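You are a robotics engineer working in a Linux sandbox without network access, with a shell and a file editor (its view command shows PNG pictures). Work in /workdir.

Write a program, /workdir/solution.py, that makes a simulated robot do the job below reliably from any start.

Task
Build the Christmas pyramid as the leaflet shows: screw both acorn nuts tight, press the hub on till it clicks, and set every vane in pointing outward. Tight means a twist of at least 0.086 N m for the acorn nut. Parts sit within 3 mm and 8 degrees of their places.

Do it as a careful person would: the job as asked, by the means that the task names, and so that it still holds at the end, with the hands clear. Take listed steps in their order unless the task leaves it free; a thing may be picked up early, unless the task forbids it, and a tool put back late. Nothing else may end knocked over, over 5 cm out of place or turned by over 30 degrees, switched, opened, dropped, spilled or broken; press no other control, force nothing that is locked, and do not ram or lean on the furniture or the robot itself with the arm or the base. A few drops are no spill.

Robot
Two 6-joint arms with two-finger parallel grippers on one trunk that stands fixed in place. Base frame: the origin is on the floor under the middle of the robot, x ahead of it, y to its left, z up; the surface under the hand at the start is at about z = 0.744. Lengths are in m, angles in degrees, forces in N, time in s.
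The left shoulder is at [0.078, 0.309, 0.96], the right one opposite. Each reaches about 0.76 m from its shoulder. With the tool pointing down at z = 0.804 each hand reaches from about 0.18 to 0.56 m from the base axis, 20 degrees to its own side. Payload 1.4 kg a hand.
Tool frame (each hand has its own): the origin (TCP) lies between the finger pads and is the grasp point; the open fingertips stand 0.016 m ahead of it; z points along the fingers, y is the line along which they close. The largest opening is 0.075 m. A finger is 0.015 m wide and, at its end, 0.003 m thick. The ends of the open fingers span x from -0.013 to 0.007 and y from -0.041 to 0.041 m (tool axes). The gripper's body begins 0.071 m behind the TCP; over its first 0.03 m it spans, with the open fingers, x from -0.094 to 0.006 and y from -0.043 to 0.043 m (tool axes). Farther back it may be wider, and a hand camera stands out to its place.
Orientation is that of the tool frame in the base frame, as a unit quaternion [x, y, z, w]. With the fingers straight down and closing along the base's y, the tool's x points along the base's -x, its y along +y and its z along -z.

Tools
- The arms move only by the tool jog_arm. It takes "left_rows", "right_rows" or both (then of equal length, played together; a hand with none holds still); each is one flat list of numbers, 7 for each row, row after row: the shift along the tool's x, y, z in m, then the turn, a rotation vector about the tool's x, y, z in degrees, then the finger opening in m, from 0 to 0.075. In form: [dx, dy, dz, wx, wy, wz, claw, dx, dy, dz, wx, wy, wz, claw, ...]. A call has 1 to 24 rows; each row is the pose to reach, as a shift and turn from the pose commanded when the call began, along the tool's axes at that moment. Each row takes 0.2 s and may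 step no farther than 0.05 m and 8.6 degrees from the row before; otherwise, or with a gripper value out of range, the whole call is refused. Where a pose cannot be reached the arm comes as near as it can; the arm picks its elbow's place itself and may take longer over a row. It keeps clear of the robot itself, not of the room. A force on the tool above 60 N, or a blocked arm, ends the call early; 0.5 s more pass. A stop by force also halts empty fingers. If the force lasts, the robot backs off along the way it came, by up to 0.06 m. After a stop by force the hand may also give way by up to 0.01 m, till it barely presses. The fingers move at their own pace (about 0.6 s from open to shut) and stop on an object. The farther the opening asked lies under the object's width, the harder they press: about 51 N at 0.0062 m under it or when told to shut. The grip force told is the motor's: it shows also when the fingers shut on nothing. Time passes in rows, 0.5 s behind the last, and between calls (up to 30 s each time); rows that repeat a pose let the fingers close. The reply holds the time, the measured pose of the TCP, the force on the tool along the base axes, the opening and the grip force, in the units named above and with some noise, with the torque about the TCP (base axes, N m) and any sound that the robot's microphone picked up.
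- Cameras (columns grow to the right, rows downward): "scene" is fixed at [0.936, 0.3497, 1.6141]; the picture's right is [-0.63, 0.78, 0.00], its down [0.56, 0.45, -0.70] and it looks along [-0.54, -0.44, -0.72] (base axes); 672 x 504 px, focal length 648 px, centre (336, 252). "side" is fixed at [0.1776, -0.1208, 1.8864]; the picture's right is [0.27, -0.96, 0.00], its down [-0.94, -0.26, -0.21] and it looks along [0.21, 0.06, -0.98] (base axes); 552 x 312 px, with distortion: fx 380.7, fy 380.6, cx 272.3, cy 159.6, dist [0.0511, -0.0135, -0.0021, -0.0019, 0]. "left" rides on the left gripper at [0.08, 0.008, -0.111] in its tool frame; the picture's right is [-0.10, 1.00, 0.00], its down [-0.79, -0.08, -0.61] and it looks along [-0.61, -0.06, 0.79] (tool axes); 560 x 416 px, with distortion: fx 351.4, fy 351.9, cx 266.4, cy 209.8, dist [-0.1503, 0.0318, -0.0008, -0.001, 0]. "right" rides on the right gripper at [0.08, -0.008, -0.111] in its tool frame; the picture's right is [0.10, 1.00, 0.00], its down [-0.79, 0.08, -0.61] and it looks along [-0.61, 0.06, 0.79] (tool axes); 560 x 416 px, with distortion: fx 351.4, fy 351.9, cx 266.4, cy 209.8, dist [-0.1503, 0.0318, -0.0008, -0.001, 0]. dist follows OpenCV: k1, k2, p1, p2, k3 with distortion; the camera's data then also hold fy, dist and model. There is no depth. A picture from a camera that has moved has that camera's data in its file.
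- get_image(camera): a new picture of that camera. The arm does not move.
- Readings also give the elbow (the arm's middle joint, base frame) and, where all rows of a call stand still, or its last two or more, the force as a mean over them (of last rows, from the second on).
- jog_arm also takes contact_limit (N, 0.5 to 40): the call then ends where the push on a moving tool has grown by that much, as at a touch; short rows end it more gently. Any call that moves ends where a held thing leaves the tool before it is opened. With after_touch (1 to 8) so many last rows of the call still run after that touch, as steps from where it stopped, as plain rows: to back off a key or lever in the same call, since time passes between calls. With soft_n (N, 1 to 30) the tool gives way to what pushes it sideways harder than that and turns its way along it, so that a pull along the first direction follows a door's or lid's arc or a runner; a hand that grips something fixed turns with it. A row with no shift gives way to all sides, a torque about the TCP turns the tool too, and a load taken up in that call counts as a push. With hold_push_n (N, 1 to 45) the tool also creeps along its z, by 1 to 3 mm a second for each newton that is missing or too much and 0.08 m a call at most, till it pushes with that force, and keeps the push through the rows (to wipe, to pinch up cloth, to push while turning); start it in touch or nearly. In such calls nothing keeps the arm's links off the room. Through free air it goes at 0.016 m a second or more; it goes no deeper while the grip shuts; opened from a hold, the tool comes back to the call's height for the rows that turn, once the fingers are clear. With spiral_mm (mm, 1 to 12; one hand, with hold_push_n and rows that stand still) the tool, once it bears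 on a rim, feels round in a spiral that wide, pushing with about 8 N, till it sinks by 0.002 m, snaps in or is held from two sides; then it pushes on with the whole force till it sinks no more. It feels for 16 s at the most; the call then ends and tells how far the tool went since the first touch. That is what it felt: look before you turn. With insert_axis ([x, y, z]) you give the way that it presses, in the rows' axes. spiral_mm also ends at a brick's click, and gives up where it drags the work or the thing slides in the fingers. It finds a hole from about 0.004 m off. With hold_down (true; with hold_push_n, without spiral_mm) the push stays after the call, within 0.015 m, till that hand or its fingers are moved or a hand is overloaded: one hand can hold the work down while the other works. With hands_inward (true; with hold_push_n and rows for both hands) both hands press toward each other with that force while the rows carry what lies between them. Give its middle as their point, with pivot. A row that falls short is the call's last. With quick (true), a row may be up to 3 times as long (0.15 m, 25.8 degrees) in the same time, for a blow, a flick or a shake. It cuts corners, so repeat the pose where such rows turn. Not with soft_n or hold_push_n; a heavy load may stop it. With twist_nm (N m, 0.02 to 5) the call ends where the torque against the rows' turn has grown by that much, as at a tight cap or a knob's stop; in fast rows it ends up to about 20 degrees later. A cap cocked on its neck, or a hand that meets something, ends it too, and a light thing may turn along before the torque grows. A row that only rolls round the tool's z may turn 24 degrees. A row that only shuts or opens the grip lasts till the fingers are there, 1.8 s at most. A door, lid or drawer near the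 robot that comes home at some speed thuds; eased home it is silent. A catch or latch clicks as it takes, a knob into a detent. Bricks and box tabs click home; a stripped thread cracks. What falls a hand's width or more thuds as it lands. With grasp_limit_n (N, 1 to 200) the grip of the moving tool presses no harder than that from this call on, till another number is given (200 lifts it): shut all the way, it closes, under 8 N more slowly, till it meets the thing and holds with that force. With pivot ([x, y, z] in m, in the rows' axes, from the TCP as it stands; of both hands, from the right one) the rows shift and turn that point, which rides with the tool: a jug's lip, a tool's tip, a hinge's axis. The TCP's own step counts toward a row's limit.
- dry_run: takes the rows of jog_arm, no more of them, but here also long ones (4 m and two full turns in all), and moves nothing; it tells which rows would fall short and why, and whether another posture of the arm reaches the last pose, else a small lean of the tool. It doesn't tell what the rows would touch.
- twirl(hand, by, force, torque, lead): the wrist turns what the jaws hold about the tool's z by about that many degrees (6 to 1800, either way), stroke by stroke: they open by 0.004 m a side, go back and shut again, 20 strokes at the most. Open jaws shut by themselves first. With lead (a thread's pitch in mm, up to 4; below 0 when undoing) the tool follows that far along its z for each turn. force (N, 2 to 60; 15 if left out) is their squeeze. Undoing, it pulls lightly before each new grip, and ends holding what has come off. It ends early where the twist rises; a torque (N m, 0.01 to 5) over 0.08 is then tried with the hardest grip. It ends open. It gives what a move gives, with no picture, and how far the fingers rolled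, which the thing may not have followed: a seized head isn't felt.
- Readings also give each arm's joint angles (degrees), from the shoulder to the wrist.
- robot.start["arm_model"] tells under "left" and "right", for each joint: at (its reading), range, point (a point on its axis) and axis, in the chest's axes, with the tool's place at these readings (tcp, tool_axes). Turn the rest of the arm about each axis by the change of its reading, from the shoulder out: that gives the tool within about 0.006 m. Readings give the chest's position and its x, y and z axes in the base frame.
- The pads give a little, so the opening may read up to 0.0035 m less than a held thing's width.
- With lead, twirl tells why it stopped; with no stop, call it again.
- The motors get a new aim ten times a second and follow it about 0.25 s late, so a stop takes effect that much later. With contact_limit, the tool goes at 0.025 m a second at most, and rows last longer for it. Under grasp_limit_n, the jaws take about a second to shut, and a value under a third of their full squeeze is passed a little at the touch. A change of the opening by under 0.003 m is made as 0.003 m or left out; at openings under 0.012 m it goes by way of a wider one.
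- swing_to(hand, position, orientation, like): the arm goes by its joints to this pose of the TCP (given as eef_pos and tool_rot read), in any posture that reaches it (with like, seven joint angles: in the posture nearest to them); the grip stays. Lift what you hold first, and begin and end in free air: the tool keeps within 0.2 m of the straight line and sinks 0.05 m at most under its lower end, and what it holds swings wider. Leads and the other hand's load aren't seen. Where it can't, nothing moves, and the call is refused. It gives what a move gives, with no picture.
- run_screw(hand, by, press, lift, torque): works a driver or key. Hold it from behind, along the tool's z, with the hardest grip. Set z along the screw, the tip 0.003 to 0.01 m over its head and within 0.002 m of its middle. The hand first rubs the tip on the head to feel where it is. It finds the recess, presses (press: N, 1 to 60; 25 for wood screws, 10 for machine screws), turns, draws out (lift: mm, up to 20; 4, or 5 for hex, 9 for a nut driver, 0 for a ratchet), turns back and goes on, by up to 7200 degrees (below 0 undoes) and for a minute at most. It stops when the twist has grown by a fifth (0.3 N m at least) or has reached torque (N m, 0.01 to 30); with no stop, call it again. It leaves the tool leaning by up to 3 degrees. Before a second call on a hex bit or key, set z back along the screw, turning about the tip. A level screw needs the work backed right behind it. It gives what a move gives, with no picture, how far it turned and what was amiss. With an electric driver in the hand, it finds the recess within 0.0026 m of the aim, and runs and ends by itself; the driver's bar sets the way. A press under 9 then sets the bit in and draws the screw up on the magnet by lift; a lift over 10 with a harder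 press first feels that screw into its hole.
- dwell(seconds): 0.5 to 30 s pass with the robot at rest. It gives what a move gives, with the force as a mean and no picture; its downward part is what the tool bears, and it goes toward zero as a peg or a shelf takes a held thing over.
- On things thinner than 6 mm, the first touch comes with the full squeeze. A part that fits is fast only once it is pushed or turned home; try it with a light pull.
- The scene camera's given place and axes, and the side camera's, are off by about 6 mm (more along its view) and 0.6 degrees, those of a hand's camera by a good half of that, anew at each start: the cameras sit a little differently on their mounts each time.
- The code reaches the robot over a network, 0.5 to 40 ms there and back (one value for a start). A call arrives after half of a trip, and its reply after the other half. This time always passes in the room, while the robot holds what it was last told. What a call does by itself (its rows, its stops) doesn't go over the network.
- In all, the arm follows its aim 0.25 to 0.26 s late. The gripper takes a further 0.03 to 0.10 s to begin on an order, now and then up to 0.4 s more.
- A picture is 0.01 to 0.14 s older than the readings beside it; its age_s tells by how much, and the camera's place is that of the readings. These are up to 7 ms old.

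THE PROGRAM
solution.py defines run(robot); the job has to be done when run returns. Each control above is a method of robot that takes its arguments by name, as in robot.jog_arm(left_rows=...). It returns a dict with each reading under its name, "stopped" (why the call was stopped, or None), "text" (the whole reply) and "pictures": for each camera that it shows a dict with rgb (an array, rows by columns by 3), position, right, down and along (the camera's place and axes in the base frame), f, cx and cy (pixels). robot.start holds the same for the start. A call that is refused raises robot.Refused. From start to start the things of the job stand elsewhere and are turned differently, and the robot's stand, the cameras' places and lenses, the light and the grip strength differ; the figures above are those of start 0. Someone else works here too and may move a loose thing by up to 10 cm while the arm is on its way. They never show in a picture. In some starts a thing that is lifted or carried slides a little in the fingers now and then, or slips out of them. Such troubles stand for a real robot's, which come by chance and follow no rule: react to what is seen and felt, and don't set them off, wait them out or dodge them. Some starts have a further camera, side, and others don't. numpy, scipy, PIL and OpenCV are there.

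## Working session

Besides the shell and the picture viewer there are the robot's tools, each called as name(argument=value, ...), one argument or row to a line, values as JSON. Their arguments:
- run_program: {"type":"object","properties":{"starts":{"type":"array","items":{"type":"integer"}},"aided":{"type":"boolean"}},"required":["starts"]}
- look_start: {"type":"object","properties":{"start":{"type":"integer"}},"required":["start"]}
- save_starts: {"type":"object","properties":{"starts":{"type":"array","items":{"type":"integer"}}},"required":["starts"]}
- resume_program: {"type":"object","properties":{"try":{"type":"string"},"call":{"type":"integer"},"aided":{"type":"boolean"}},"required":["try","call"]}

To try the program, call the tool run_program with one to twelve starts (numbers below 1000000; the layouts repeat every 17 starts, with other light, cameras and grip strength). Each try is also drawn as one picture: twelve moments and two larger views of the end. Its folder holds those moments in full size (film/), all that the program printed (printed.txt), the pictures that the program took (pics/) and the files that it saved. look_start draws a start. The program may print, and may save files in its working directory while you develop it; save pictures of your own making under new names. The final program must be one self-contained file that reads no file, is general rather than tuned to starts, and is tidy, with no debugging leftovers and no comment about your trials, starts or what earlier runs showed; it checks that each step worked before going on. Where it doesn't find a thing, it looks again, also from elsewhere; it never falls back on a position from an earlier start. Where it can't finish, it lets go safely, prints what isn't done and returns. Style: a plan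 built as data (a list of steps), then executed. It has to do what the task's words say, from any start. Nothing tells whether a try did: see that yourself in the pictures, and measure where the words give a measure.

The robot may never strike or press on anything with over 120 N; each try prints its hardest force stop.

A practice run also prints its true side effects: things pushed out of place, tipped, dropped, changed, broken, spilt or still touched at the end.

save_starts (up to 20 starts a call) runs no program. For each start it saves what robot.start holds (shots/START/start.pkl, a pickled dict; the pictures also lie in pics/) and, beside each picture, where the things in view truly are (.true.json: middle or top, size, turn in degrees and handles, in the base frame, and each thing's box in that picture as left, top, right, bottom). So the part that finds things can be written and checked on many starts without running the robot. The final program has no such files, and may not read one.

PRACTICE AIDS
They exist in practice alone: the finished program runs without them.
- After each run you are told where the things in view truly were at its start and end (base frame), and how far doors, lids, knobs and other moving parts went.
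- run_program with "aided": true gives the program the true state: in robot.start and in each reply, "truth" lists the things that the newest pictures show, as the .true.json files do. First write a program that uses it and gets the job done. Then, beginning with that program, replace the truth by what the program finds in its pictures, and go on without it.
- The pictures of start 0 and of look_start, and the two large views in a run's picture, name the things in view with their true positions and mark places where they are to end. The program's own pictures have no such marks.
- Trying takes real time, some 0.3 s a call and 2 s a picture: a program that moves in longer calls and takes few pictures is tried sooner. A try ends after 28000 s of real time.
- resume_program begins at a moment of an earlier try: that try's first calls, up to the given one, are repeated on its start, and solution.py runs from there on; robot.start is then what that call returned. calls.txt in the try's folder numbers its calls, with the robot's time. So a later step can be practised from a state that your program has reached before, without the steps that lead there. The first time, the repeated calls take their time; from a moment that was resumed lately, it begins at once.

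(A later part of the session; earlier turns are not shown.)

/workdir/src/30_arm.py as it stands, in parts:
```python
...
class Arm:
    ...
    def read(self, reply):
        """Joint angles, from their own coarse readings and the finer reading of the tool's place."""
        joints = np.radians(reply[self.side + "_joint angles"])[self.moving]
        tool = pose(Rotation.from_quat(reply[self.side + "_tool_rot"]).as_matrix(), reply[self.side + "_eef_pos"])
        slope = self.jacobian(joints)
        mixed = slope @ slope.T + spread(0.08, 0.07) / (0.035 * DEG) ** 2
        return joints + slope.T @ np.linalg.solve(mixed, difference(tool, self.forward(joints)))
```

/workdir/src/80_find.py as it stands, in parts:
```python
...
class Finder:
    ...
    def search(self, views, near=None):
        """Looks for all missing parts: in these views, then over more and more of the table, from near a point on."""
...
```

View /workdir/w/a.png

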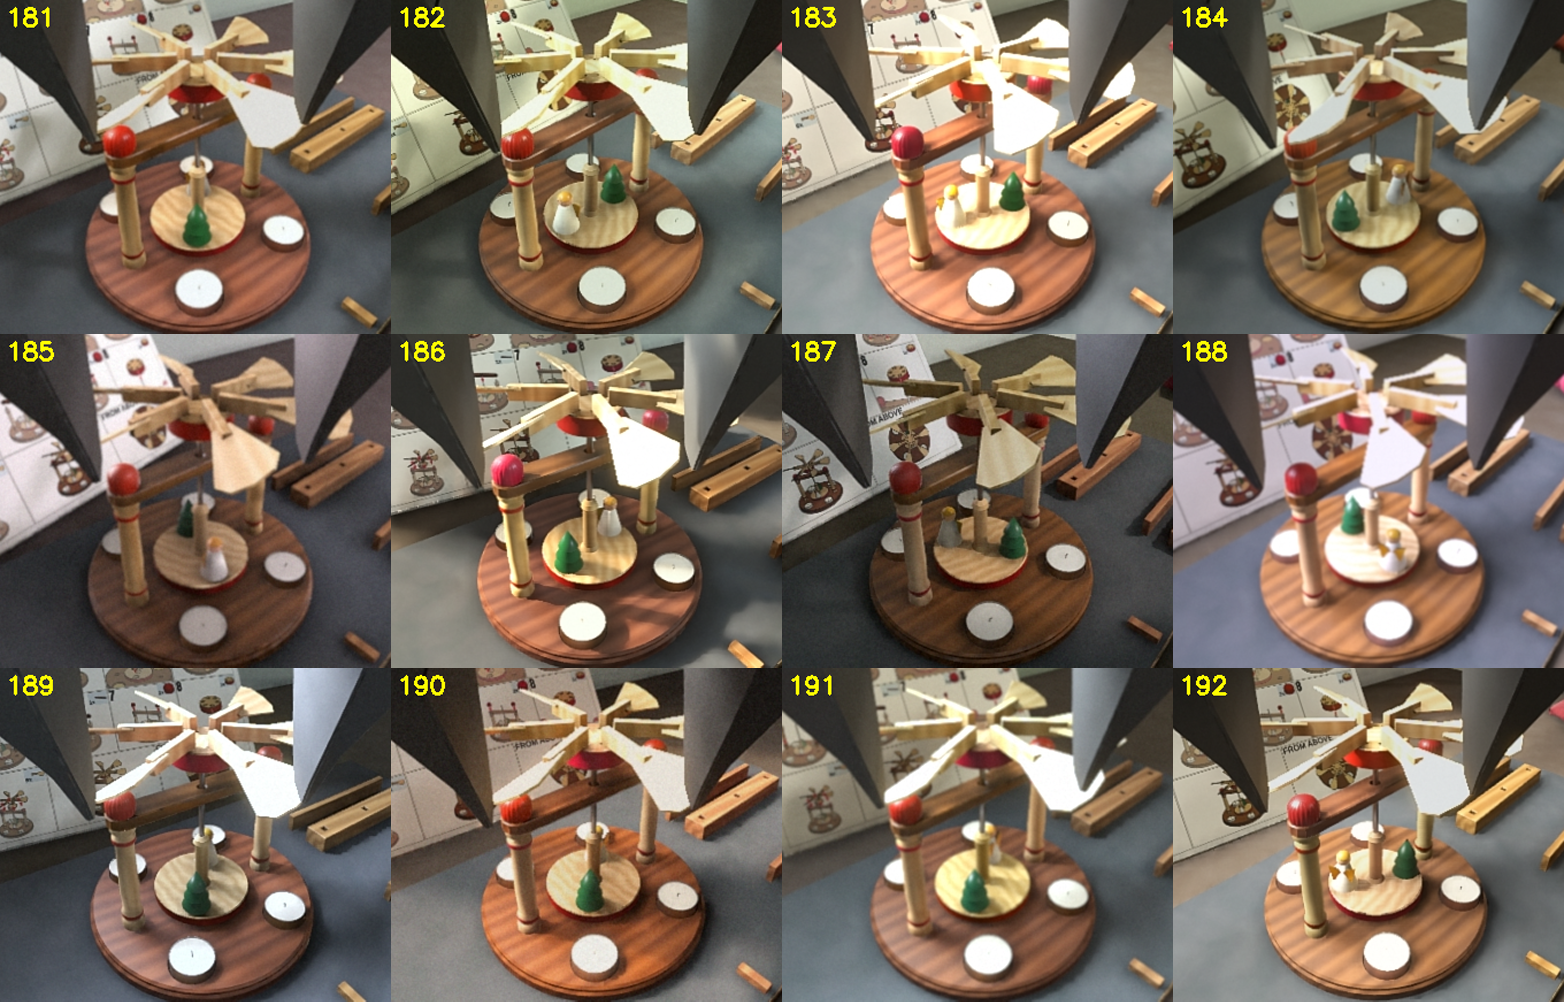

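run_program(
  starts=[193,194,195,196,197,206,209,210,211,212,213,214],
)

```text
start 193: the program ran to its end; ended at 2016 s after 980 calls; force stops 0; side effects: none; picture: runs/064_start193/film.png
truly, at the start (base frame, m): carousel with spindle middle [0.622, 0.17, 0.835], turned -66.0 degrees; turned angel middle [0.58, 0.425, 0.755], turned -175.0 degrees; turned spruce middle [0.5, 0.375, 0.781], turned 133.0 degrees; turned pillar middle [0.653, 0.267, 0.83], turned -96.0 degrees; turned pillar middle [0.66, 0.326, 0.83], turned -96.0 degrees; cross beam middle [0.372, -0.004, 0.77], turned -96.0 degrees; pyramid vane middle [0.561, -0.206, 0.782], turned -6.0 degrees; pyramid vane middle [0.552, -0.285, 0.782], turned -6.0 degrees; pyramid vane middle [0.543, -0.365, 0.782], turned -6.0 degrees; pyramid vane middle [0.412, -0.189, 0.782], turned -6.0 degrees; pyramid vane middle [0.403, -0.269, 0.782], turned -6.0 degrees; pyramid vane middle [0.394, -0.348, 0.782], turned -6.0 degrees; wax tea light middle [0.377, 0.13, 0.765], turned 150.0 degrees; wax tea light middle [0.42, 0.212, 0.765], turned -96.0 degrees; wax tea light middle [0.428, 0.282, 0.765], turned -96.0 degrees; wax tea light middle [0.54, 0.314, 0.765], turned -150.0 degrees
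truly, at the end (base frame, m): carousel with spindle middle [0.53, -0.022, 0.856], turned -24.0 degrees; turned angel middle [0.542, 0.007, 0.805], turned -31.0 degrees; turned spruce middle [0.518, -0.05, 0.805], turned -110.0 degrees; turned pillar middle [0.522, -0.095, 0.834], turned -100.0 degrees; turned pillar middle [0.539, 0.052, 0.834], turned -100.0 degrees; cross beam middle [0.53, -0.021, 0.892], turned -97.0 degrees; pyramid vane middle [0.524, 0.044, 0.942], turned 96.0 degrees; pyramid vane middle [0.47, 0.005, 0.942], turned 156.0 degrees; pyramid vane middle [0.477, -0.059, 0.943], turned -144.0 degrees; pyramid vane middle [0.583, 0.017, 0.942], turned 36.0 degrees; pyramid vane middle [0.536, -0.087, 0.942], turned -84.0 degrees; pyramid vane middle [0.59, -0.049, 0.942], turned -24.0 degrees; wax tea light middle [0.589, -0.08, 0.777], turned 148.0 degrees; wax tea light middle [0.601, 0.022, 0.777], turned -65.0 degrees; wax tea light middle [0.459, -0.064, 0.777], turned -80.0 degrees; wax tea light middle [0.471, 0.037, 0.777], turned 162.0 degrees
The nut resists 0.18 N m after 5.9 turns.
The nut resists 0.19 N m after 6.0 turns.
The pyramid is built.

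start 194: the program ran to its end; ended at 2083 s after 1019 calls; force stops 0; side effects: none; picture: runs/064_start194/film.png
truly, at the start (base frame, m): carousel with spindle middle [0.564, -0.009, 0.832], turned -67.0 degrees; turned angel middle [0.443, 0.26, 0.751], turned -167.0 degrees; turned spruce middle [0.495, 0.253, 0.751], turned -11.0 degrees; turned pillar middle [0.596, 0.088, 0.826], turned -97.0 degrees; turned pillar middle [0.603, 0.148, 0.826], turned -97.0 degrees; cross beam middle [0.313, -0.18, 0.766], turned -97.0 degrees; pyramid vane middle [0.5, -0.384, 0.779], turned -7.0 degrees; pyramid vane middle [0.491, -0.463, 0.779], turned -7.0 degrees; pyramid vane middle [0.481, -0.543, 0.779], turned -7.0 degrees; pyramid vane middle [0.351, -0.366, 0.779], turned -7.0 degrees; pyramid vane middle [0.342, -0.445, 0.779], turned -7.0 degrees; pyramid vane middle [0.332, -0.525, 0.779], turned -7.0 degrees; wax tea light middle [0.334, -0.052, 0.761], turned -51.0 degrees; wax tea light middle [0.363, 0.036, 0.761], turned -97.0 degrees; wax tea light middle [0.455, 0.1, 0.761], turned 141.0 degrees; wax tea light middle [0.535, 0.098, 0.761], turned -31.0 degrees
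truly, at the end (base frame, m): carousel with spindle middle [0.471, -0.198, 0.853], turned 11.0 degrees; turned angel middle [0.465, -0.168, 0.802], turned 81.0 degrees; turned spruce middle [0.476, -0.229, 0.802], turned -104.0 degrees; turned pillar middle [0.461, -0.272, 0.83], turned -100.0 degrees; turned pillar middle [0.48, -0.125, 0.83], turned -100.0 degrees; cross beam middle [0.471, -0.199, 0.888], turned 83.0 degrees; pyramid vane middle [0.42, -0.157, 0.939], turned 140.0 degrees; pyramid vane middle [0.409, -0.221, 0.939], turned -160.0 degrees; pyramid vane middle [0.46, -0.263, 0.939], turned -100.0 degrees; pyramid vane middle [0.532, -0.175, 0.939], turned 20.0 degrees; pyramid vane middle [0.521, -0.24, 0.939], turned -40.0 degrees; pyramid vane middle [0.481, -0.134, 0.939], turned 80.0 degrees; wax tea light middle [0.529, -0.258, 0.773], turned -48.0 degrees; wax tea light middle [0.542, -0.156, 0.773], turned -110.0 degrees; wax tea light middle [0.399, -0.241, 0.773], turned 132.0 degrees; wax tea light middle [0.413, -0.14, 0.773], turned -32.0 degrees
The nut resists 0.18 N m after 6.3 turns.
The nut resists 0.17 N m after 6.2 turns.
The pyramid is built.

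start 195: the program ran to its end; ended at 2228 s after 1062 calls; force stops 0; side effects: none; picture: runs/064_start195/film.png
truly, at the start (base frame, m): carousel with spindle middle [0.63, 0.099, 0.828], turned -67.0 degrees; turned angel middle [0.582, 0.206, 0.774], turned -97.0 degrees; turned spruce middle [0.464, 0.28, 0.774], turned 98.0 degrees; turned pillar middle [0.661, 0.196, 0.823], turned -97.0 degrees; turned pillar middle [0.668, 0.256, 0.823], turned -97.0 degrees; cross beam middle [0.379, -0.073, 0.763], turned -97.0 degrees; pyramid vane middle [0.567, -0.276, 0.776], turned -7.0 degrees; pyramid vane middle [0.558, -0.355, 0.776], turned -7.0 degrees; pyramid vane middle [0.548, -0.435, 0.776], turned -7.0 degrees; pyramid vane middle [0.418, -0.258, 0.776], turned -7.0 degrees; pyramid vane middle [0.409, -0.338, 0.776], turned -7.0 degrees; pyramid vane middle [0.399, -0.417, 0.776], turned -7.0 degrees; wax tea light middle [0.39, 0.293, 0.754], turned 177.0 degrees; wax tea light middle [0.405, 0.15, 0.758], turned 173.0 degrees; wax tea light middle [0.436, 0.213, 0.758], turned -97.0 degrees; wax tea light middle [0.536, 0.311, 0.758], turned 148.0 degrees
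truly, at the end (base frame, m): carousel with spindle middle [0.544, -0.094, 0.849], turned -170.0 degrees; turned angel middle [0.548, -0.125, 0.798], turned -46.0 degrees; turned spruce middle [0.538, -0.064, 0.798], turned 53.0 degrees; turned pillar middle [0.535, -0.168, 0.827], turned -100.0 degrees; turned pillar middle [0.551, -0.021, 0.827], turned -99.0 degrees; cross beam middle [0.543, -0.095, 0.885], turned -96.0 degrees; pyramid vane middle [0.478, -0.1, 0.936], turned -175.0 degrees; pyramid vane middle [0.516, -0.153, 0.936], turned -115.0 degrees; pyramid vane middle [0.506, -0.041, 0.936], turned 125.0 degrees; pyramid vane middle [0.609, -0.089, 0.935], turned 5.0 degrees; pyramid vane middle [0.581, -0.148, 0.936], turned -55.0 degrees; pyramid vane middle [0.571, -0.035, 0.936], turned 65.0 degrees; wax tea light middle [0.484, -0.035, 0.77], turned -107.0 degrees; wax tea light middle [0.602, -0.152, 0.77], turned 152.0 degrees; wax tea light middle [0.614, -0.05, 0.77], turned -162.0 degrees; wax tea light middle [0.472, -0.137, 0.77], turned 66.0 degrees
set in tea light: the tea light does not go in
The nut resists 0.21 N m after 6.0 turns.
The nut resists 0.23 N m after 5.8 turns.
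The pyramid is built.

start 196: the program ran to its end; ended at 2652 s after 1195 calls; force stops 0; side effects: none; picture: runs/064_start196/film.png
truly, at the start (base frame, m): carousel with spindle middle [0.633, 0.006, 0.838], turned -64.0 degrees; turned angel middle [0.499, 0.253, 0.757], turned -174.0 degrees; turned spruce middle [0.569, 0.206, 0.784], turned 94.0 degrees; turned pillar middle [0.66, 0.104, 0.833], turned -94.0 degrees; turned pillar middle [0.664, 0.164, 0.833], turned -94.0 degrees; cross beam middle [0.39, -0.178, 0.773], turned -94.0 degrees; pyramid vane middle [0.587, -0.372, 0.785], turned -4.0 degrees; pyramid vane middle [0.581, -0.452, 0.785], turned -4.0 degrees; pyramid vane middle [0.575, -0.532, 0.785], turned -4.0 degrees; pyramid vane middle [0.437, -0.361, 0.785], turned -4.0 degrees; pyramid vane middle [0.432, -0.441, 0.785], turned -4.0 degrees; pyramid vane middle [0.426, -0.521, 0.785], turned -4.0 degrees; wax tea light middle [0.425, -0.03, 0.768], turned -94.0 degrees; wax tea light middle [0.43, 0.04, 0.768], turned -94.0 degrees; wax tea light middle [0.435, 0.11, 0.768], turned -94.0 degrees; wax tea light middle [0.433, 0.204, 0.768], turned 79.0 degrees
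truly, at the end (base frame, m): carousel with spindle middle [0.551, -0.192, 0.859], turned 112.0 degrees; turned angel middle [0.579, -0.181, 0.808], turned -178.0 degrees; turned spruce middle [0.522, -0.204, 0.808], turned -114.0 degrees; turned pillar middle [0.551, -0.118, 0.837], turned -4.0 degrees; turned pillar middle [0.551, -0.266, 0.837], turned -91.0 degrees; cross beam middle [0.551, -0.192, 0.895], turned 90.0 degrees; pyramid vane middle [0.507, -0.24, 0.945], turned -133.0 degrees; pyramid vane middle [0.595, -0.144, 0.945], turned 47.0 degrees; pyramid vane middle [0.615, -0.207, 0.945], turned -13.0 degrees; pyramid vane middle [0.487, -0.178, 0.945], turned 167.0 degrees; pyramid vane middle [0.57, -0.255, 0.945], turned -73.0 degrees; pyramid vane middle [0.532, -0.13, 0.945], turned 107.0 degrees; wax tea light middle [0.616, -0.244, 0.78], turned -139.0 degrees; wax tea light middle [0.617, -0.142, 0.78], turned 167.0 degrees; wax tea light middle [0.485, -0.243, 0.78], turned -100.0 degrees; wax tea light middle [0.487, -0.141, 0.78], turned 82.0 degrees
set in tea light: the tea light is not where it was
set in pillar: the pillar does not go in
The nut resists 0.17 N m after 5.8 turns.
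The nut resists 0.18 N m after 5.9 turns.
set in vane: the vane cannot be set down as it is held
The pyramid is built.

start 197: the program ran to its end; ended at 2432 s after 1184 calls; force stops 0; side effects: none; picture: runs/064_start197/film.png
truly, at the start (base frame, m): carousel with spindle middle [0.552, 0.218, 0.827], turned -60.0 degrees; turned angel middle [0.361, 0.332, 0.773], turned 67.0 degrees; turned spruce middle [0.513, 0.321, 0.773], turned -73.0 degrees; turned pillar middle [0.573, 0.318, 0.822], turned -90.0 degrees; turned pillar middle [0.573, 0.378, 0.822], turned -90.0 degrees; cross beam middle [0.321, 0.02, 0.762], turned -90.0 degrees; pyramid vane middle [0.53, -0.162, 0.775], turned 0.0 degrees; pyramid vane middle [0.529, -0.242, 0.775], turned 0.0 degrees; pyramid vane middle [0.529, -0.322, 0.775], turned 0.0 degrees; pyramid vane middle [0.38, -0.16, 0.775], turned 0.0 degrees; pyramid vane middle [0.379, -0.24, 0.775], turned 0.0 degrees; pyramid vane middle [0.379, -0.32, 0.775], turned 0.0 degrees; wax tea light middle [0.317, 0.155, 0.757], turned 86.0 degrees; wax tea light middle [0.306, 0.281, 0.757], turned -28.0 degrees; wax tea light middle [0.402, 0.411, 0.757], turned 94.0 degrees; wax tea light middle [0.348, 0.38, 0.757], turned -90.0 degrees
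truly, at the end (base frame, m): carousel with spindle middle [0.48, 0.019, 0.848], turned 142.0 degrees; turned angel middle [0.461, -0.006, 0.797], turned 70.0 degrees; turned spruce middle [0.499, 0.043, 0.797], turned 130.0 degrees; turned pillar middle [0.479, -0.055, 0.826], turned 177.0 degrees; turned pillar middle [0.482, 0.093, 0.826], turned -94.0 degrees; cross beam middle [0.481, 0.018, 0.884], turned -91.0 degrees; pyramid vane middle [0.462, -0.044, 0.935], turned -106.0 degrees; pyramid vane middle [0.526, -0.029, 0.935], turned -46.0 degrees; pyramid vane middle [0.417, 0.003, 0.934], turned -166.0 degrees; pyramid vane middle [0.498, 0.082, 0.935], turned 74.0 degrees; pyramid vane middle [0.435, 0.066, 0.935], turned 134.0 degrees; pyramid vane middle [0.544, 0.035, 0.935], turned 14.0 degrees; wax tea light middle [0.545, -0.033, 0.769], turned 59.0 degrees; wax tea light middle [0.547, 0.069, 0.769], turned 53.0 degrees; wax tea light middle [0.416, 0.071, 0.769], turned 90.0 degrees; wax tea light middle [0.414, -0.031, 0.769], turned 151.0 degrees
The nut resists 0.22 N m after 5.8 turns.
The nut resists 0.18 N m after 5.9 turns.
The pyramid is built.

start 206: the program ran to its end; ended at 2152 s after 996 calls; force stops 0; side effects: none; picture: runs/064_start206/film.png
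truly, at the start (base frame, m): carousel with spindle middle [0.525, 0.25, 0.83], turned -59.0 degrees; turned angel middle [0.443, 0.386, 0.776], turned -14.0 degrees; turned spruce middle [0.47, 0.496, 0.749], turned 169.0 degrees; turned pillar middle [0.544, 0.35, 0.825], turned -89.0 degrees; turned pillar middle [0.543, 0.41, 0.825], turned -89.0 degrees; cross beam middle [0.3, 0.046, 0.765], turned -89.0 degrees; pyramid vane middle [0.514, -0.131, 0.777], turned 1.0 degrees; pyramid vane middle [0.515, -0.21, 0.777], turned 1.0 degrees; pyramid vane middle [0.516, -0.29, 0.777], turned 1.0 degrees; pyramid vane middle [0.364, -0.133, 0.777], turned 1.0 degrees; pyramid vane middle [0.365, -0.213, 0.777], turned 1.0 degrees; pyramid vane middle [0.366, -0.293, 0.777], turned 1.0 degrees; wax tea light middle [0.278, 0.265, 0.76], turned 63.0 degrees; wax tea light middle [0.25, 0.403, 0.748], turned -66.0 degrees; wax tea light middle [0.35, 0.356, 0.76], turned 177.0 degrees; wax tea light middle [0.329, 0.432, 0.76], turned 6.0 degrees
truly, at the end (base frame, m): carousel with spindle middle [0.462, 0.051, 0.851], turned 35.0 degrees; turned angel middle [0.48, 0.026, 0.8], turned -28.0 degrees; turned spruce middle [0.444, 0.077, 0.8], turned 96.0 degrees; turned pillar middle [0.462, -0.023, 0.829], turned -90.0 degrees; turned pillar middle [0.462, 0.125, 0.829], turned -94.0 degrees; cross beam middle [0.462, 0.05, 0.887], turned -90.0 degrees; pyramid vane middle [0.457, 0.116, 0.937], turned 95.0 degrees; pyramid vane middle [0.403, 0.079, 0.937], turned 155.0 degrees; pyramid vane middle [0.409, 0.013, 0.937], turned -145.0 degrees; pyramid vane middle [0.516, 0.089, 0.937], turned 35.0 degrees; pyramid vane middle [0.468, -0.014, 0.937], turned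 -85.0 degrees; pyramid vane middle [0.522, 0.023, 0.937], turned -25.0 degrees; wax tea light middle [0.527, -0.001, 0.772], turned -81.0 degrees; wax tea light middle [0.528, 0.102, 0.772], turned 7.0 degrees; wax tea light middle [0.396, 0.001, 0.772], turned 107.0 degrees; wax tea light middle [0.397, 0.102, 0.772], turned 0.0 degrees
The nut resists 0.17 N m after 6.0 turns.
The nut resists 0.23 N m after 5.9 turns.
The pyramid is built.

start 209: the program ran to its end; ended at 2172 s after 1081 calls; force stops 0; side effects: none; picture: runs/064_start209/film.png
truly, at the start (base frame, m): carousel with spindle middle [0.452, 0.184, 0.825], turned -60.0 degrees; turned angel middle [0.424, 0.4, 0.759], turned 21.0 degrees; turned spruce middle [0.412, 0.326, 0.771], turned 71.0 degrees; turned pillar middle [0.472, 0.284, 0.82], turned -90.0 degrees; turned pillar middle [0.471, 0.344, 0.82], turned -90.0 degrees; cross beam middle [0.224, -0.016, 0.76], turned -90.0 degrees; pyramid vane middle [0.435, -0.196, 0.772], turned 0.0 degrees; pyramid vane middle [0.435, -0.276, 0.772], turned 0.0 degrees; pyramid vane middle [0.435, -0.356, 0.772], turned 0.0 degrees; pyramid vane middle [0.285, -0.196, 0.772], turned 0.0 degrees; pyramid vane middle [0.285, -0.276, 0.772], turned 0.0 degrees; pyramid vane middle [0.285, -0.356, 0.772], turned 0.0 degrees; wax tea light middle [0.247, 0.134, 0.755], turned -90.0 degrees; wax tea light middle [0.188, 0.215, 0.749], turned 164.0 degrees; wax tea light middle [0.247, 0.274, 0.755], turned -90.0 degrees; wax tea light middle [0.264, 0.347, 0.755], turned -18.0 degrees
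truly, at the end (base frame, m): carousel with spindle middle [0.382, -0.016, 0.846], turned -10.0 degrees; turned angel middle [0.377, -0.046, 0.795], turned -75.0 degrees; turned spruce middle [0.388, 0.015, 0.795], turned 98.0 degrees; turned pillar middle [0.381, -0.09, 0.824], turned -95.0 degrees; turned pillar middle [0.384, 0.058, 0.824], turned -94.0 degrees; cross beam middle [0.383, -0.016, 0.882], turned -91.0 degrees; pyramid vane middle [0.351, 0.041, 0.932], turned 119.0 degrees; pyramid vane middle [0.317, -0.015, 0.932], turned 179.0 degrees; pyramid vane middle [0.416, 0.041, 0.932], turned 59.0 degrees; pyramid vane middle [0.349, -0.072, 0.932], turned -121.0 degrees; pyramid vane middle [0.448, -0.017, 0.932], turned -1.0 degrees; pyramid vane middle [0.414, -0.073, 0.932], turned -61.0 degrees; wax tea light middle [0.447, -0.068, 0.767], turned -99.0 degrees; wax tea light middle [0.449, 0.034, 0.767], turned -114.0 degrees; wax tea light middle [0.316, -0.065, 0.767], turned 129.0 degrees; wax tea light middle [0.318, 0.037, 0.767], turned 17.0 degrees
set in angel: the angel slipped out of the fingers
set in angel: the angel slipped out of the fingers
set in beam: the beam slipped out of the fingers
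set in beam: the beam cannot be set down as it is held
The nut resists 0.18 N m after 6.5 turns.
The nut resists 0.18 N m after 6.0 turns.
The pyramid is built.

start 210: the program ran to its end; ended at 2079 s after 949 calls; force stops 0; side effects: none; picture: runs/064_start210/film.png
truly, at the start (base frame, m): carousel with spindle middle [0.622, 0.17, 0.835], turned -66.0 degrees; turned angel middle [0.602, 0.421, 0.755], turned 171.0 degrees; turned spruce middle [0.5, 0.375, 0.781], turned 133.0 degrees; turned pillar middle [0.653, 0.267, 0.83], turned -96.0 degrees; turned pillar middle [0.66, 0.326, 0.83], turned -96.0 degrees; cross beam middle [0.372, -0.004, 0.77], turned -96.0 degrees; pyramid vane middle [0.561, -0.206, 0.782], turned -6.0 degrees; pyramid vane middle [0.552, -0.286, 0.782], turned -6.0 degrees; pyramid vane middle [0.543, -0.365, 0.782], turned -6.0 degrees; pyramid vane middle [0.412, -0.189, 0.782], turned -6.0 degrees; pyramid vane middle [0.403, -0.269, 0.782], turned -6.0 degrees; pyramid vane middle [0.394, -0.348, 0.782], turned -6.0 degrees; wax tea light middle [0.377, 0.13, 0.765], turned 150.0 degrees; wax tea light middle [0.42, 0.212, 0.765], turned -96.0 degrees; wax tea light middle [0.428, 0.282, 0.765], turned -96.0 degrees; wax tea light middle [0.541, 0.314, 0.765], turned -150.0 degrees
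truly, at the end (base frame, m): carousel with spindle middle [0.531, -0.022, 0.856], turned 50.0 degrees; turned angel middle [0.507, -0.002, 0.805], turned -179.0 degrees; turned spruce middle [0.555, -0.042, 0.805], turned -25.0 degrees; turned pillar middle [0.521, -0.095, 0.834], turned -100.0 degrees; turned pillar middle [0.539, 0.052, 0.834], turned -100.0 degrees; cross beam middle [0.53, -0.021, 0.892], turned -97.0 degrees; pyramid vane middle [0.466, -0.01, 0.942], turned 169.0 degrees; pyramid vane middle [0.488, -0.072, 0.942], turned -131.0 degrees; pyramid vane middle [0.552, -0.084, 0.942], turned -71.0 degrees; pyramid vane middle [0.509, 0.04, 0.942], turned 109.0 degrees; pyramid vane middle [0.595, -0.034, 0.942], turned -11.0 degrees; pyramid vane middle [0.573, 0.028, 0.942], turned 49.0 degrees; wax tea light middle [0.589, -0.081, 0.777], turned 150.0 degrees; wax tea light middle [0.601, 0.022, 0.777], turned -60.0 degrees; wax tea light middle [0.46, -0.065, 0.777], turned -79.0 degrees; wax tea light middle [0.472, 0.037, 0.777], turned -14.0 degrees
The nut resists 0.18 N m after 5.8 turns.
The nut resists 0.17 N m after 5.9 turns.
set in vane: the vane cannot be set down as it is held
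The pyramid is built.

start 211: the program ran to its end; ended at 2143 s after 934 calls; force stops 0; side effects: none; picture: runs/064_start211/film.png
truly, at the start (base frame, m): carousel with spindle middle [0.564, -0.009, 0.832], turned -67.0 degrees; turned angel middle [0.419, 0.251, 0.751], turned -19.0 degrees; turned spruce middle [0.494, 0.246, 0.751], turned -13.0 degrees; turned pillar middle [0.596, 0.088, 0.826], turned -97.0 degrees; turned pillar middle [0.603, 0.148, 0.826], turned -97.0 degrees; cross beam middle [0.313, -0.18, 0.766], turned -97.0 degrees; pyramid vane middle [0.5, -0.384, 0.779], turned -7.0 degrees; pyramid vane middle [0.491, -0.463, 0.779], turned -7.0 degrees; pyramid vane middle [0.481, -0.543, 0.779], turned -7.0 degrees; pyramid vane middle [0.351, -0.366, 0.779], turned -7.0 degrees; pyramid vane middle [0.342, -0.445, 0.779], turned -7.0 degrees; pyramid vane middle [0.332, -0.525, 0.779], turned -7.0 degrees; wax tea light middle [0.334, -0.052, 0.761], turned -51.0 degrees; wax tea light middle [0.363, 0.036, 0.761], turned -97.0 degrees; wax tea light middle [0.455, 0.1, 0.761], turned 141.0 degrees; wax tea light middle [0.535, 0.098, 0.761], turned -31.0 degrees
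truly, at the end (base frame, m): carousel with spindle middle [0.471, -0.199, 0.853], turned 21.0 degrees; turned angel middle [0.459, -0.17, 0.802], turned -80.0 degrees; turned spruce middle [0.482, -0.227, 0.802], turned -100.0 degrees; turned pillar middle [0.462, -0.272, 0.83], turned -101.0 degrees; turned pillar middle [0.48, -0.125, 0.83], turned -100.0 degrees; cross beam middle [0.471, -0.2, 0.888], turned 83.0 degrees; pyramid vane middle [0.419, -0.159, 0.939], turned 143.0 degrees; pyramid vane middle [0.411, -0.224, 0.939], turned -157.0 degrees; pyramid vane middle [0.463, -0.264, 0.939], turned -97.0 degrees; pyramid vane middle [0.531, -0.173, 0.939], turned 23.0 degrees; pyramid vane middle [0.523, -0.238, 0.939], turned -37.0 degrees; pyramid vane middle [0.479, -0.134, 0.939], turned 83.0 degrees; wax tea light middle [0.53, -0.257, 0.773], turned -47.0 degrees; wax tea light middle [0.541, -0.157, 0.773], turned -111.0 degrees; wax tea light middle [0.4, -0.241, 0.773], turned 136.0 degrees; wax tea light middle [0.412, -0.139, 0.773], turned -37.0 degrees
The nut resists 0.17 N m after 6.0 turns.
The nut resists 0.17 N m after 5.8 turns.
The pyramid is built.

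start 212: the program ran to its end; ended at 2051 s after 991 calls; force stops 0; side effects: none; picture: runs/064_start212/film.png
truly, at the start (base frame, m): carousel with spindle middle [0.63, 0.099, 0.828], turned -67.0 degrees; turned angel middle [0.582, 0.206, 0.774], turned -97.0 degrees; turned spruce middle [0.464, 0.28, 0.774], turned 98.0 degrees; turned pillar middle [0.661, 0.196, 0.823], turned -97.0 degrees; turned pillar middle [0.668, 0.256, 0.823], turned -97.0 degrees; cross beam middle [0.379, -0.073, 0.763], turned -97.0 degrees; pyramid vane middle [0.567, -0.276, 0.776], turned -7.0 degrees; pyramid vane middle [0.558, -0.355, 0.776], turned -7.0 degrees; pyramid vane middle [0.548, -0.435, 0.776], turned -7.0 degrees; pyramid vane middle [0.418, -0.258, 0.776], turned -7.0 degrees; pyramid vane middle [0.409, -0.338, 0.776], turned -7.0 degrees; pyramid vane middle [0.399, -0.417, 0.776], turned -7.0 degrees; wax tea light middle [0.39, 0.293, 0.754], turned 177.0 degrees; wax tea light middle [0.405, 0.15, 0.758], turned 173.0 degrees; wax tea light middle [0.436, 0.213, 0.758], turned -97.0 degrees; wax tea light middle [0.536, 0.311, 0.758], turned 148.0 degrees
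truly, at the end (base frame, m): carousel with spindle middle [0.536, -0.092, 0.849], turned 152.0 degrees; turned angel middle [0.522, -0.12, 0.798], turned -82.0 degrees; turned spruce middle [0.551, -0.065, 0.798], turned 11.0 degrees; turned pillar middle [0.527, -0.166, 0.827], turned -101.0 degrees; turned pillar middle [0.546, -0.019, 0.827], turned -100.0 degrees; cross beam middle [0.537, -0.092, 0.885], turned -97.0 degrees; pyramid vane middle [0.478, -0.063, 0.936], turned 153.0 degrees; pyramid vane middle [0.533, -0.027, 0.936], turned 93.0 degrees; pyramid vane middle [0.482, -0.128, 0.936], turned -147.0 degrees; pyramid vane middle [0.591, -0.056, 0.935], turned 33.0 degrees; pyramid vane middle [0.54, -0.158, 0.936], turned -87.0 degrees; pyramid vane middle [0.595, -0.122, 0.935], turned -27.0 degrees; wax tea light middle [0.478, -0.033, 0.77], turned -108.0 degrees; wax tea light middle [0.594, -0.151, 0.77], turned 160.0 degrees; wax tea light middle [0.608, -0.05, 0.77], turned -172.0 degrees; wax tea light middle [0.465, -0.134, 0.77], turned 61.0 degrees
set in tea light: the tea light cannot be set down as it is held
The nut resists 0.17 N m after 6.1 turns.
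The nut resists 0.17 N m after 5.9 turns.
set in hub: the hub slipped out of the fingers
The pyramid is built.

start 213: the program ran to its end; ended at 1983 s after 964 calls; force stops 0; side effects: none; picture: runs/064_start213/film.png
truly, at the start (base frame, m): carousel with spindle middle [0.633, 0.006, 0.838], turned -64.0 degrees; turned angel middle [0.5, 0.26, 0.757], turned -177.0 degrees; turned spruce middle [0.569, 0.206, 0.784], turned 94.0 degrees; turned pillar middle [0.66, 0.104, 0.833], turned -94.0 degrees; turned pillar middle [0.664, 0.164, 0.833], turned -94.0 degrees; cross beam middle [0.39, -0.178, 0.773], turned -94.0 degrees; pyramid vane middle [0.587, -0.372, 0.785], turned -4.0 degrees; pyramid vane middle [0.581, -0.452, 0.785], turned -4.0 degrees; pyramid vane middle [0.575, -0.532, 0.785], turned -4.0 degrees; pyramid vane middle [0.437, -0.361, 0.785], turned -4.0 degrees; pyramid vane middle [0.432, -0.441, 0.785], turned -4.0 degrees; pyramid vane middle [0.426, -0.521, 0.785], turned -4.0 degrees; wax tea light middle [0.425, -0.03, 0.768], turned -94.0 degrees; wax tea light middle [0.43, 0.04, 0.768], turned -94.0 degrees; wax tea light middle [0.435, 0.11, 0.768], turned -94.0 degrees; wax tea light middle [0.433, 0.204, 0.768], turned 79.0 degrees
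truly, at the end (base frame, m): carousel with spindle middle [0.545, -0.187, 0.859], turned -29.0 degrees; turned angel middle [0.53, -0.214, 0.808], turned -148.0 degrees; turned spruce middle [0.56, -0.16, 0.808], turned 92.0 degrees; turned pillar middle [0.541, -0.261, 0.837], turned -97.0 degrees; turned pillar middle [0.549, -0.113, 0.837], turned -97.0 degrees; cross beam middle [0.546, -0.187, 0.895], turned 87.0 degrees; pyramid vane middle [0.587, -0.372, 0.785], turned -4.0 degrees; pyramid vane middle [0.581, -0.452, 0.785], turned -4.0 degrees; pyramid vane middle [0.575, -0.532, 0.785], turned -4.0 degrees; pyramid vane middle [0.437, -0.361, 0.785], turned -4.0 degrees; pyramid vane middle [0.432, -0.441, 0.785], turned -4.0 degrees; pyramid vane middle [0.426, -0.521, 0.785], turned -4.0 degrees; wax tea light middle [0.607, -0.243, 0.78], turned -16.0 degrees; wax tea light middle [0.614, -0.14, 0.78], turned -143.0 degrees; wax tea light middle [0.477, -0.234, 0.78], turned -102.0 degrees; wax tea light middle [0.483, -0.132, 0.78], turned 107.0 degrees
set in tea light: the tea light cannot be set down as it is held
set in tea light: the tea light cannot be set down as it is held
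The nut resists 0.17 N m after 5.9 turns.
The nut resists 0.19 N m after 5.8 turns.
press home hub: the hub was not heard to click
press home hub: the hub was not heard to click
press home hub: the hub was not heard to click
press home hub: the hub was not heard to click
press home hub: the hub was not heard to click
press home hub: the hub was not heard to click
press home hub: the hub was not heard to click
press home hub: the hub was not heard to click
press home hub: the hub was not heard to click
press home hub: the hub was not heard to click
press home hub: the hub was not heard to click
press home hub: the hub was not heard to click
press home hub: the hub was not heard to click
press home hub: the hub was not heard to click
press home hub: the hub was not heard to click
Not done: press home hub, set in vane, set in vane, set in vane, set in vane, set in vane, set in vane, check pyramid

start 214: the program ran to its end; ended at 2370 s after 1094 calls; force stops 0; side effects: none; picture: runs/064_start214/film.png
truly, at the start (base frame, m): carousel with spindle middle [0.552, 0.218, 0.827], turned -60.0 degrees; turned angel middle [0.361, 0.332, 0.773], turned 67.0 degrees; turned spruce middle [0.513, 0.321, 0.773], turned -73.0 degrees; turned pillar middle [0.573, 0.318, 0.822], turned -90.0 degrees; turned pillar middle [0.573, 0.378, 0.822], turned -90.0 degrees; cross beam middle [0.321, 0.02, 0.762], turned -90.0 degrees; pyramid vane middle [0.53, -0.162, 0.775], turned 0.0 degrees; pyramid vane middle [0.529, -0.242, 0.775], turned 0.0 degrees; pyramid vane middle [0.529, -0.322, 0.775], turned 0.0 degrees; pyramid vane middle [0.38, -0.16, 0.775], turned 0.0 degrees; pyramid vane middle [0.379, -0.24, 0.775], turned 0.0 degrees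; pyramid vane middle [0.379, -0.32, 0.775], turned 0.0 degrees; wax tea light middle [0.317, 0.155, 0.757], turned 86.0 degrees; wax tea light middle [0.306, 0.281, 0.757], turned -28.0 degrees; wax tea light middle [0.402, 0.411, 0.757], turned 94.0 degrees; wax tea light middle [0.348, 0.38, 0.757], turned -90.0 degrees
truly, at the end (base frame, m): carousel with spindle middle [0.479, 0.018, 0.848], turned -2.0 degrees; turned angel middle [0.48, 0.05, 0.797], turned -87.0 degrees; turned spruce middle [0.479, -0.013, 0.797], turned 136.0 degrees; turned pillar middle [0.478, -0.056, 0.826], turned 175.0 degrees; turned pillar middle [0.481, 0.092, 0.826], turned -95.0 degrees; cross beam middle [0.48, 0.019, 0.884], turned -91.0 degrees; pyramid vane middle [0.44, 0.07, 0.935], turned 128.0 degrees; pyramid vane middle [0.415, 0.01, 0.935], turned -172.0 degrees; pyramid vane middle [0.455, -0.042, 0.935], turned -112.0 degrees; pyramid vane middle [0.519, -0.033, 0.935], turned -52.0 degrees; pyramid vane middle [0.544, 0.027, 0.935], turned 8.0 degrees; pyramid vane middle [0.504, 0.079, 0.935], turned 68.0 degrees; wax tea light middle [0.544, -0.034, 0.769], turned 64.0 degrees; wax tea light middle [0.546, 0.069, 0.769], turned 52.0 degrees; wax tea light middle [0.416, 0.07, 0.769], turned 90.0 degrees; wax tea light middle [0.414, -0.031, 0.769], turned -130.0 degrees
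set in nut: the nut is not between the fingers
The nut resists 0.17 N m after 6.1 turns.
The nut resists 0.22 N m after 5.9 turns.
The pyramid is built.
```

```bash
cd /workdir && python - <<'E'
import cv2,glob,numpy as np
fs=sorted(glob.glob('runs/064_start213/pics/*.png'),key=lambda f:int(f.split('/')[-1].split('_')[0]))
print([f.split('/')[-1][:-4] for f in fs[-44:]])
T=[]
for f in fs[-37:-27]+fs[-2:]:
    im=cv2.imread(f)[60:400,80:460][::-1,::-1].copy(); cv2.putText(im,f.split('/')[-1][:-4],(5,22),0,.7,(0,255,255),2); T.append(im)
cv2.imwrite('w/a.png',np.vstack([np.hstack(T[i:i+4]) for i in (0,4,8)]))
E
tail -260 runs/064_start213/calls.txt | awk '{printf "%s%s ", ($4=="get_image"?"\n" $1 " I":($4=="swing_to"?"S":"j")), (NF>4?"(" $5 $6 $7 $8 ")":"")}' | head -50
```

```text
['709_right', '728_right', '750_right', '767_right', '784_right', '791_right', '803_right', '820_right', '829_left', '830_right', '836_left', '837_right', '841_left', '842_right', '846_right', '857_right', '859_right', '869_right', '871_right', '881_right', '883_right', '893_right', '895_right', '906_right', '908_right', '918_right', '920_right', '930_right', '932_right', '942_right', '944_right', '954_right', '956_right', '966_right', '968_right', '979_right', '981_right', '991_right', '993_right', '1003_right', '1005_right', '1015_right', '1017_right', '1027_right']
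j 
706 I j j j j j j j j j j j j j j j 
722 I j j j j S j 
729 I j j j j j j j j j j j 
741 I j j j j j j j j j j j j j j j j 
758 I j j j j j S j j 
767 I 
768 I j j j j j 
774 I 
775 I j j 
778 I 
779 I j j j 
783 I S j j j j j j j j j 
794 I j 
796 I j j j j j j j j j 
806 I j 
808 I j j j j j j j j j 
818 I j 
820 I j j j j j j j j j 
830 I j 
832 I j j j j j j j j j 
842 I j 
844 I j j j j j j j j j 
854 I j 
856 I j j j j j j j j j 
866 I j 
868 I j j j j j j j j j 
878 I j 
880 I j j j j j j j j j 
890 I j 
892 I j j j j j j j j j 
902 I j 
904 I j j j j j j j j j 
914 I j 
916 I j j j j j j j j j 
926 I j 
928 I j j j j j j j j j 
938 I j 
940 I j j j j j j j j j 
950 I j 
952 I j j j j j j j j j 
962 I j j 
```

View /workdir/w/a.png

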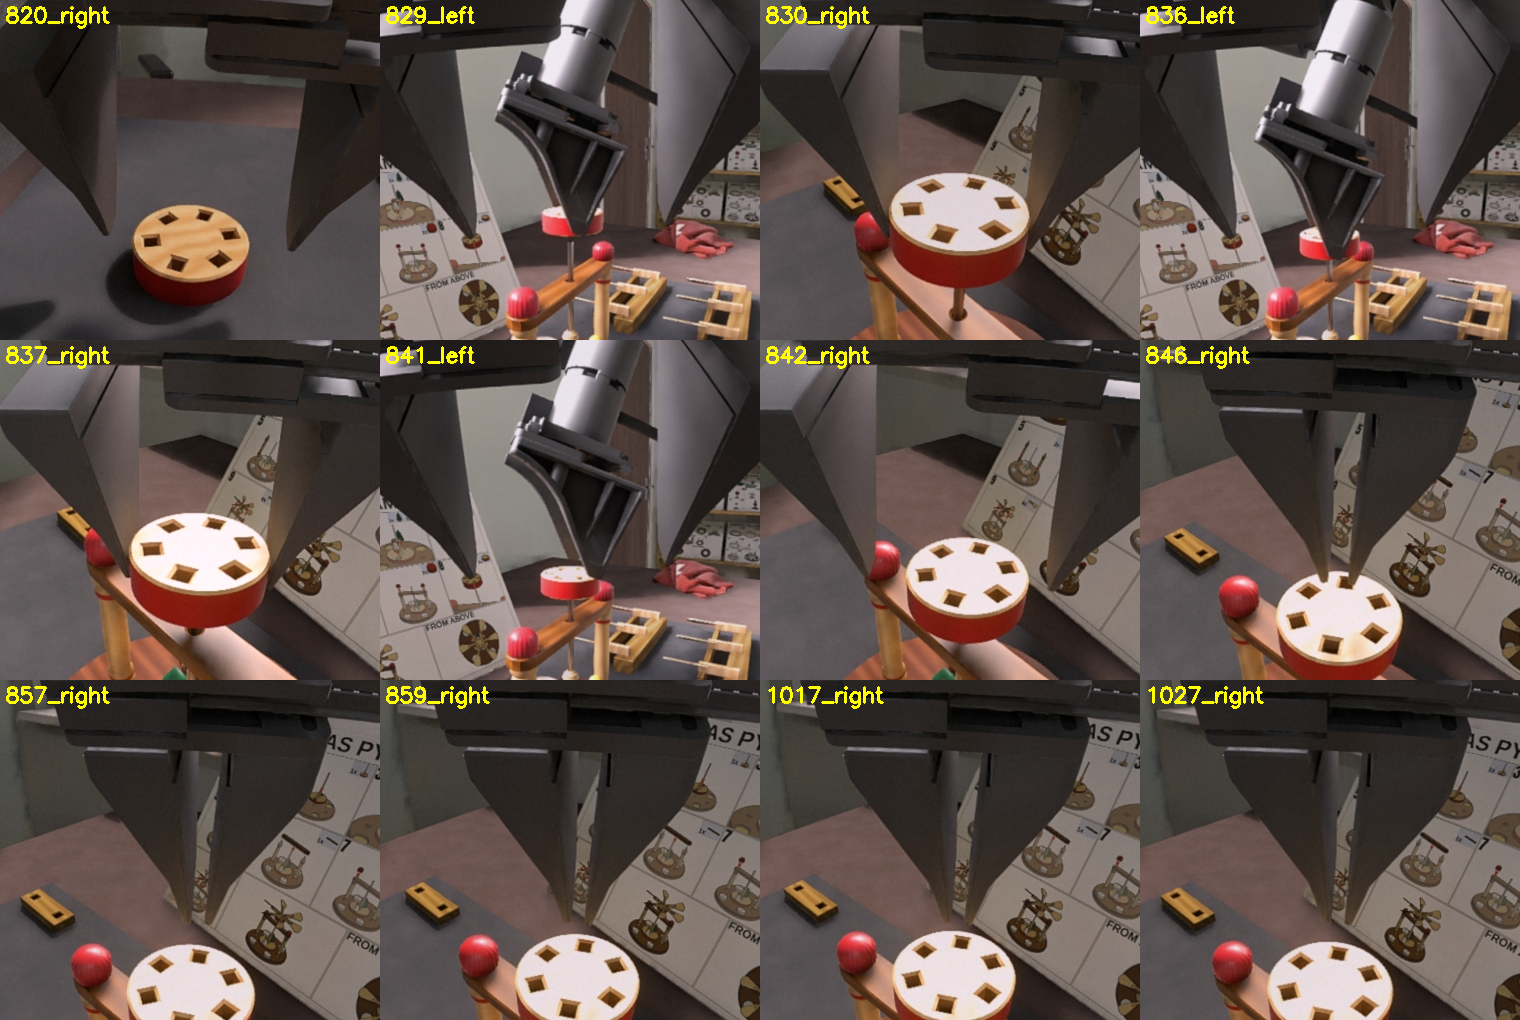

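```bash
cd /workdir && python - <<'E'
import glob,re,collections
F=(8,14,20,25,30,35,40,44,48,0,0,0); R=collections.defaultdict(list)
for d in sorted(glob.glob('runs/0[456]*_start*')):
    try: t=open(d+'/log.txt').read()
    except: continue
    if int(d[5:8])<45: continue
    for s in re.split(r'^== ',t,flags=re.M):
        if s.startswith('press'):
            l=re.findall(r'look (\d+) (\w)',s); h=re.search(r'!! (\d+) .*heard',s); n=int(d.split('start')[1])
            if len(l)>1: R[n%17].append(f"{n}{l[0][1]}:"+(str(int(h[1])-int(l[0][0])-1) if h else 'no%d'%(int(l[1][0])-int(l[0][0])-5)))
for k in sorted(R): print(k,*R[k])
E
awk '/^== press/{f=1} /^== set in vane/{f=0} f' runs/061_start162/log.txt | cut -c1-200; grep -n "def jacobian" -A10 src/30_arm.py; grep -n "CLICK_TRAVEL" src/50_parts.py
```

```text
0 136r:7 153r:4
1 103r:6 154r:2 171r:6
2 104l:7 121l:6 138l:4 155l:1 172l:3
3 122r:5 139r:4 156r:4
4 106r:2 140r:3 157r:3
5 107r:2 124r:3 141r:2 158r:2
6 176r:4
7 126r:5 143r:3
8 110r:2 127r:3 161r:3
9 111r:3 111r:4 128r:2 145r:3
10 129l:4 146l:7
11 113r:3 147r:3
12 131l:3 148l:4 165l:6
13 132r:2 149r:2 166r:6
14 116r:3 133r:3
15 100r:3 134r:3 151r:2
16 101r:2 135r:2 152r:7 169r:3
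== press home hub attempt 0 call 731 t 1581 wall 2391 cpu 97
58:    def jacobian(self, joints):
59-        frames = self.frames(joints)
60-        axes = np.array([frame[:3, :3] @ axis for frame, axis in zip(frames, self.axes)])
61-        points = np.array([apply(frame, point) for frame, point in zip(frames, self.points)])
62-        return np.hstack([np.cross(axes, (frames[5] @ self.tool)[:3, 3] - points), axes]).T
63-
64-    def solve(self, tools):
65-        """Joint angles for tool poses, and the angle left to the nearest limit (below 0: out of reach)."""
66-        wrist = apply(tools, self.wrist) - self.foot
67-        outward = unit(wrist * [1, 1, 0])
68-        across = np.cross(Z, outward)
19:CLICK_TRAVEL = 1.5
```

save_starts(
  starts=[213],
)

```text
shots/213: start.pkl, pics/000_scene.true.json, pics/000_right.true.json, pics/000_left.true.json, pics/000_side.true.json
```

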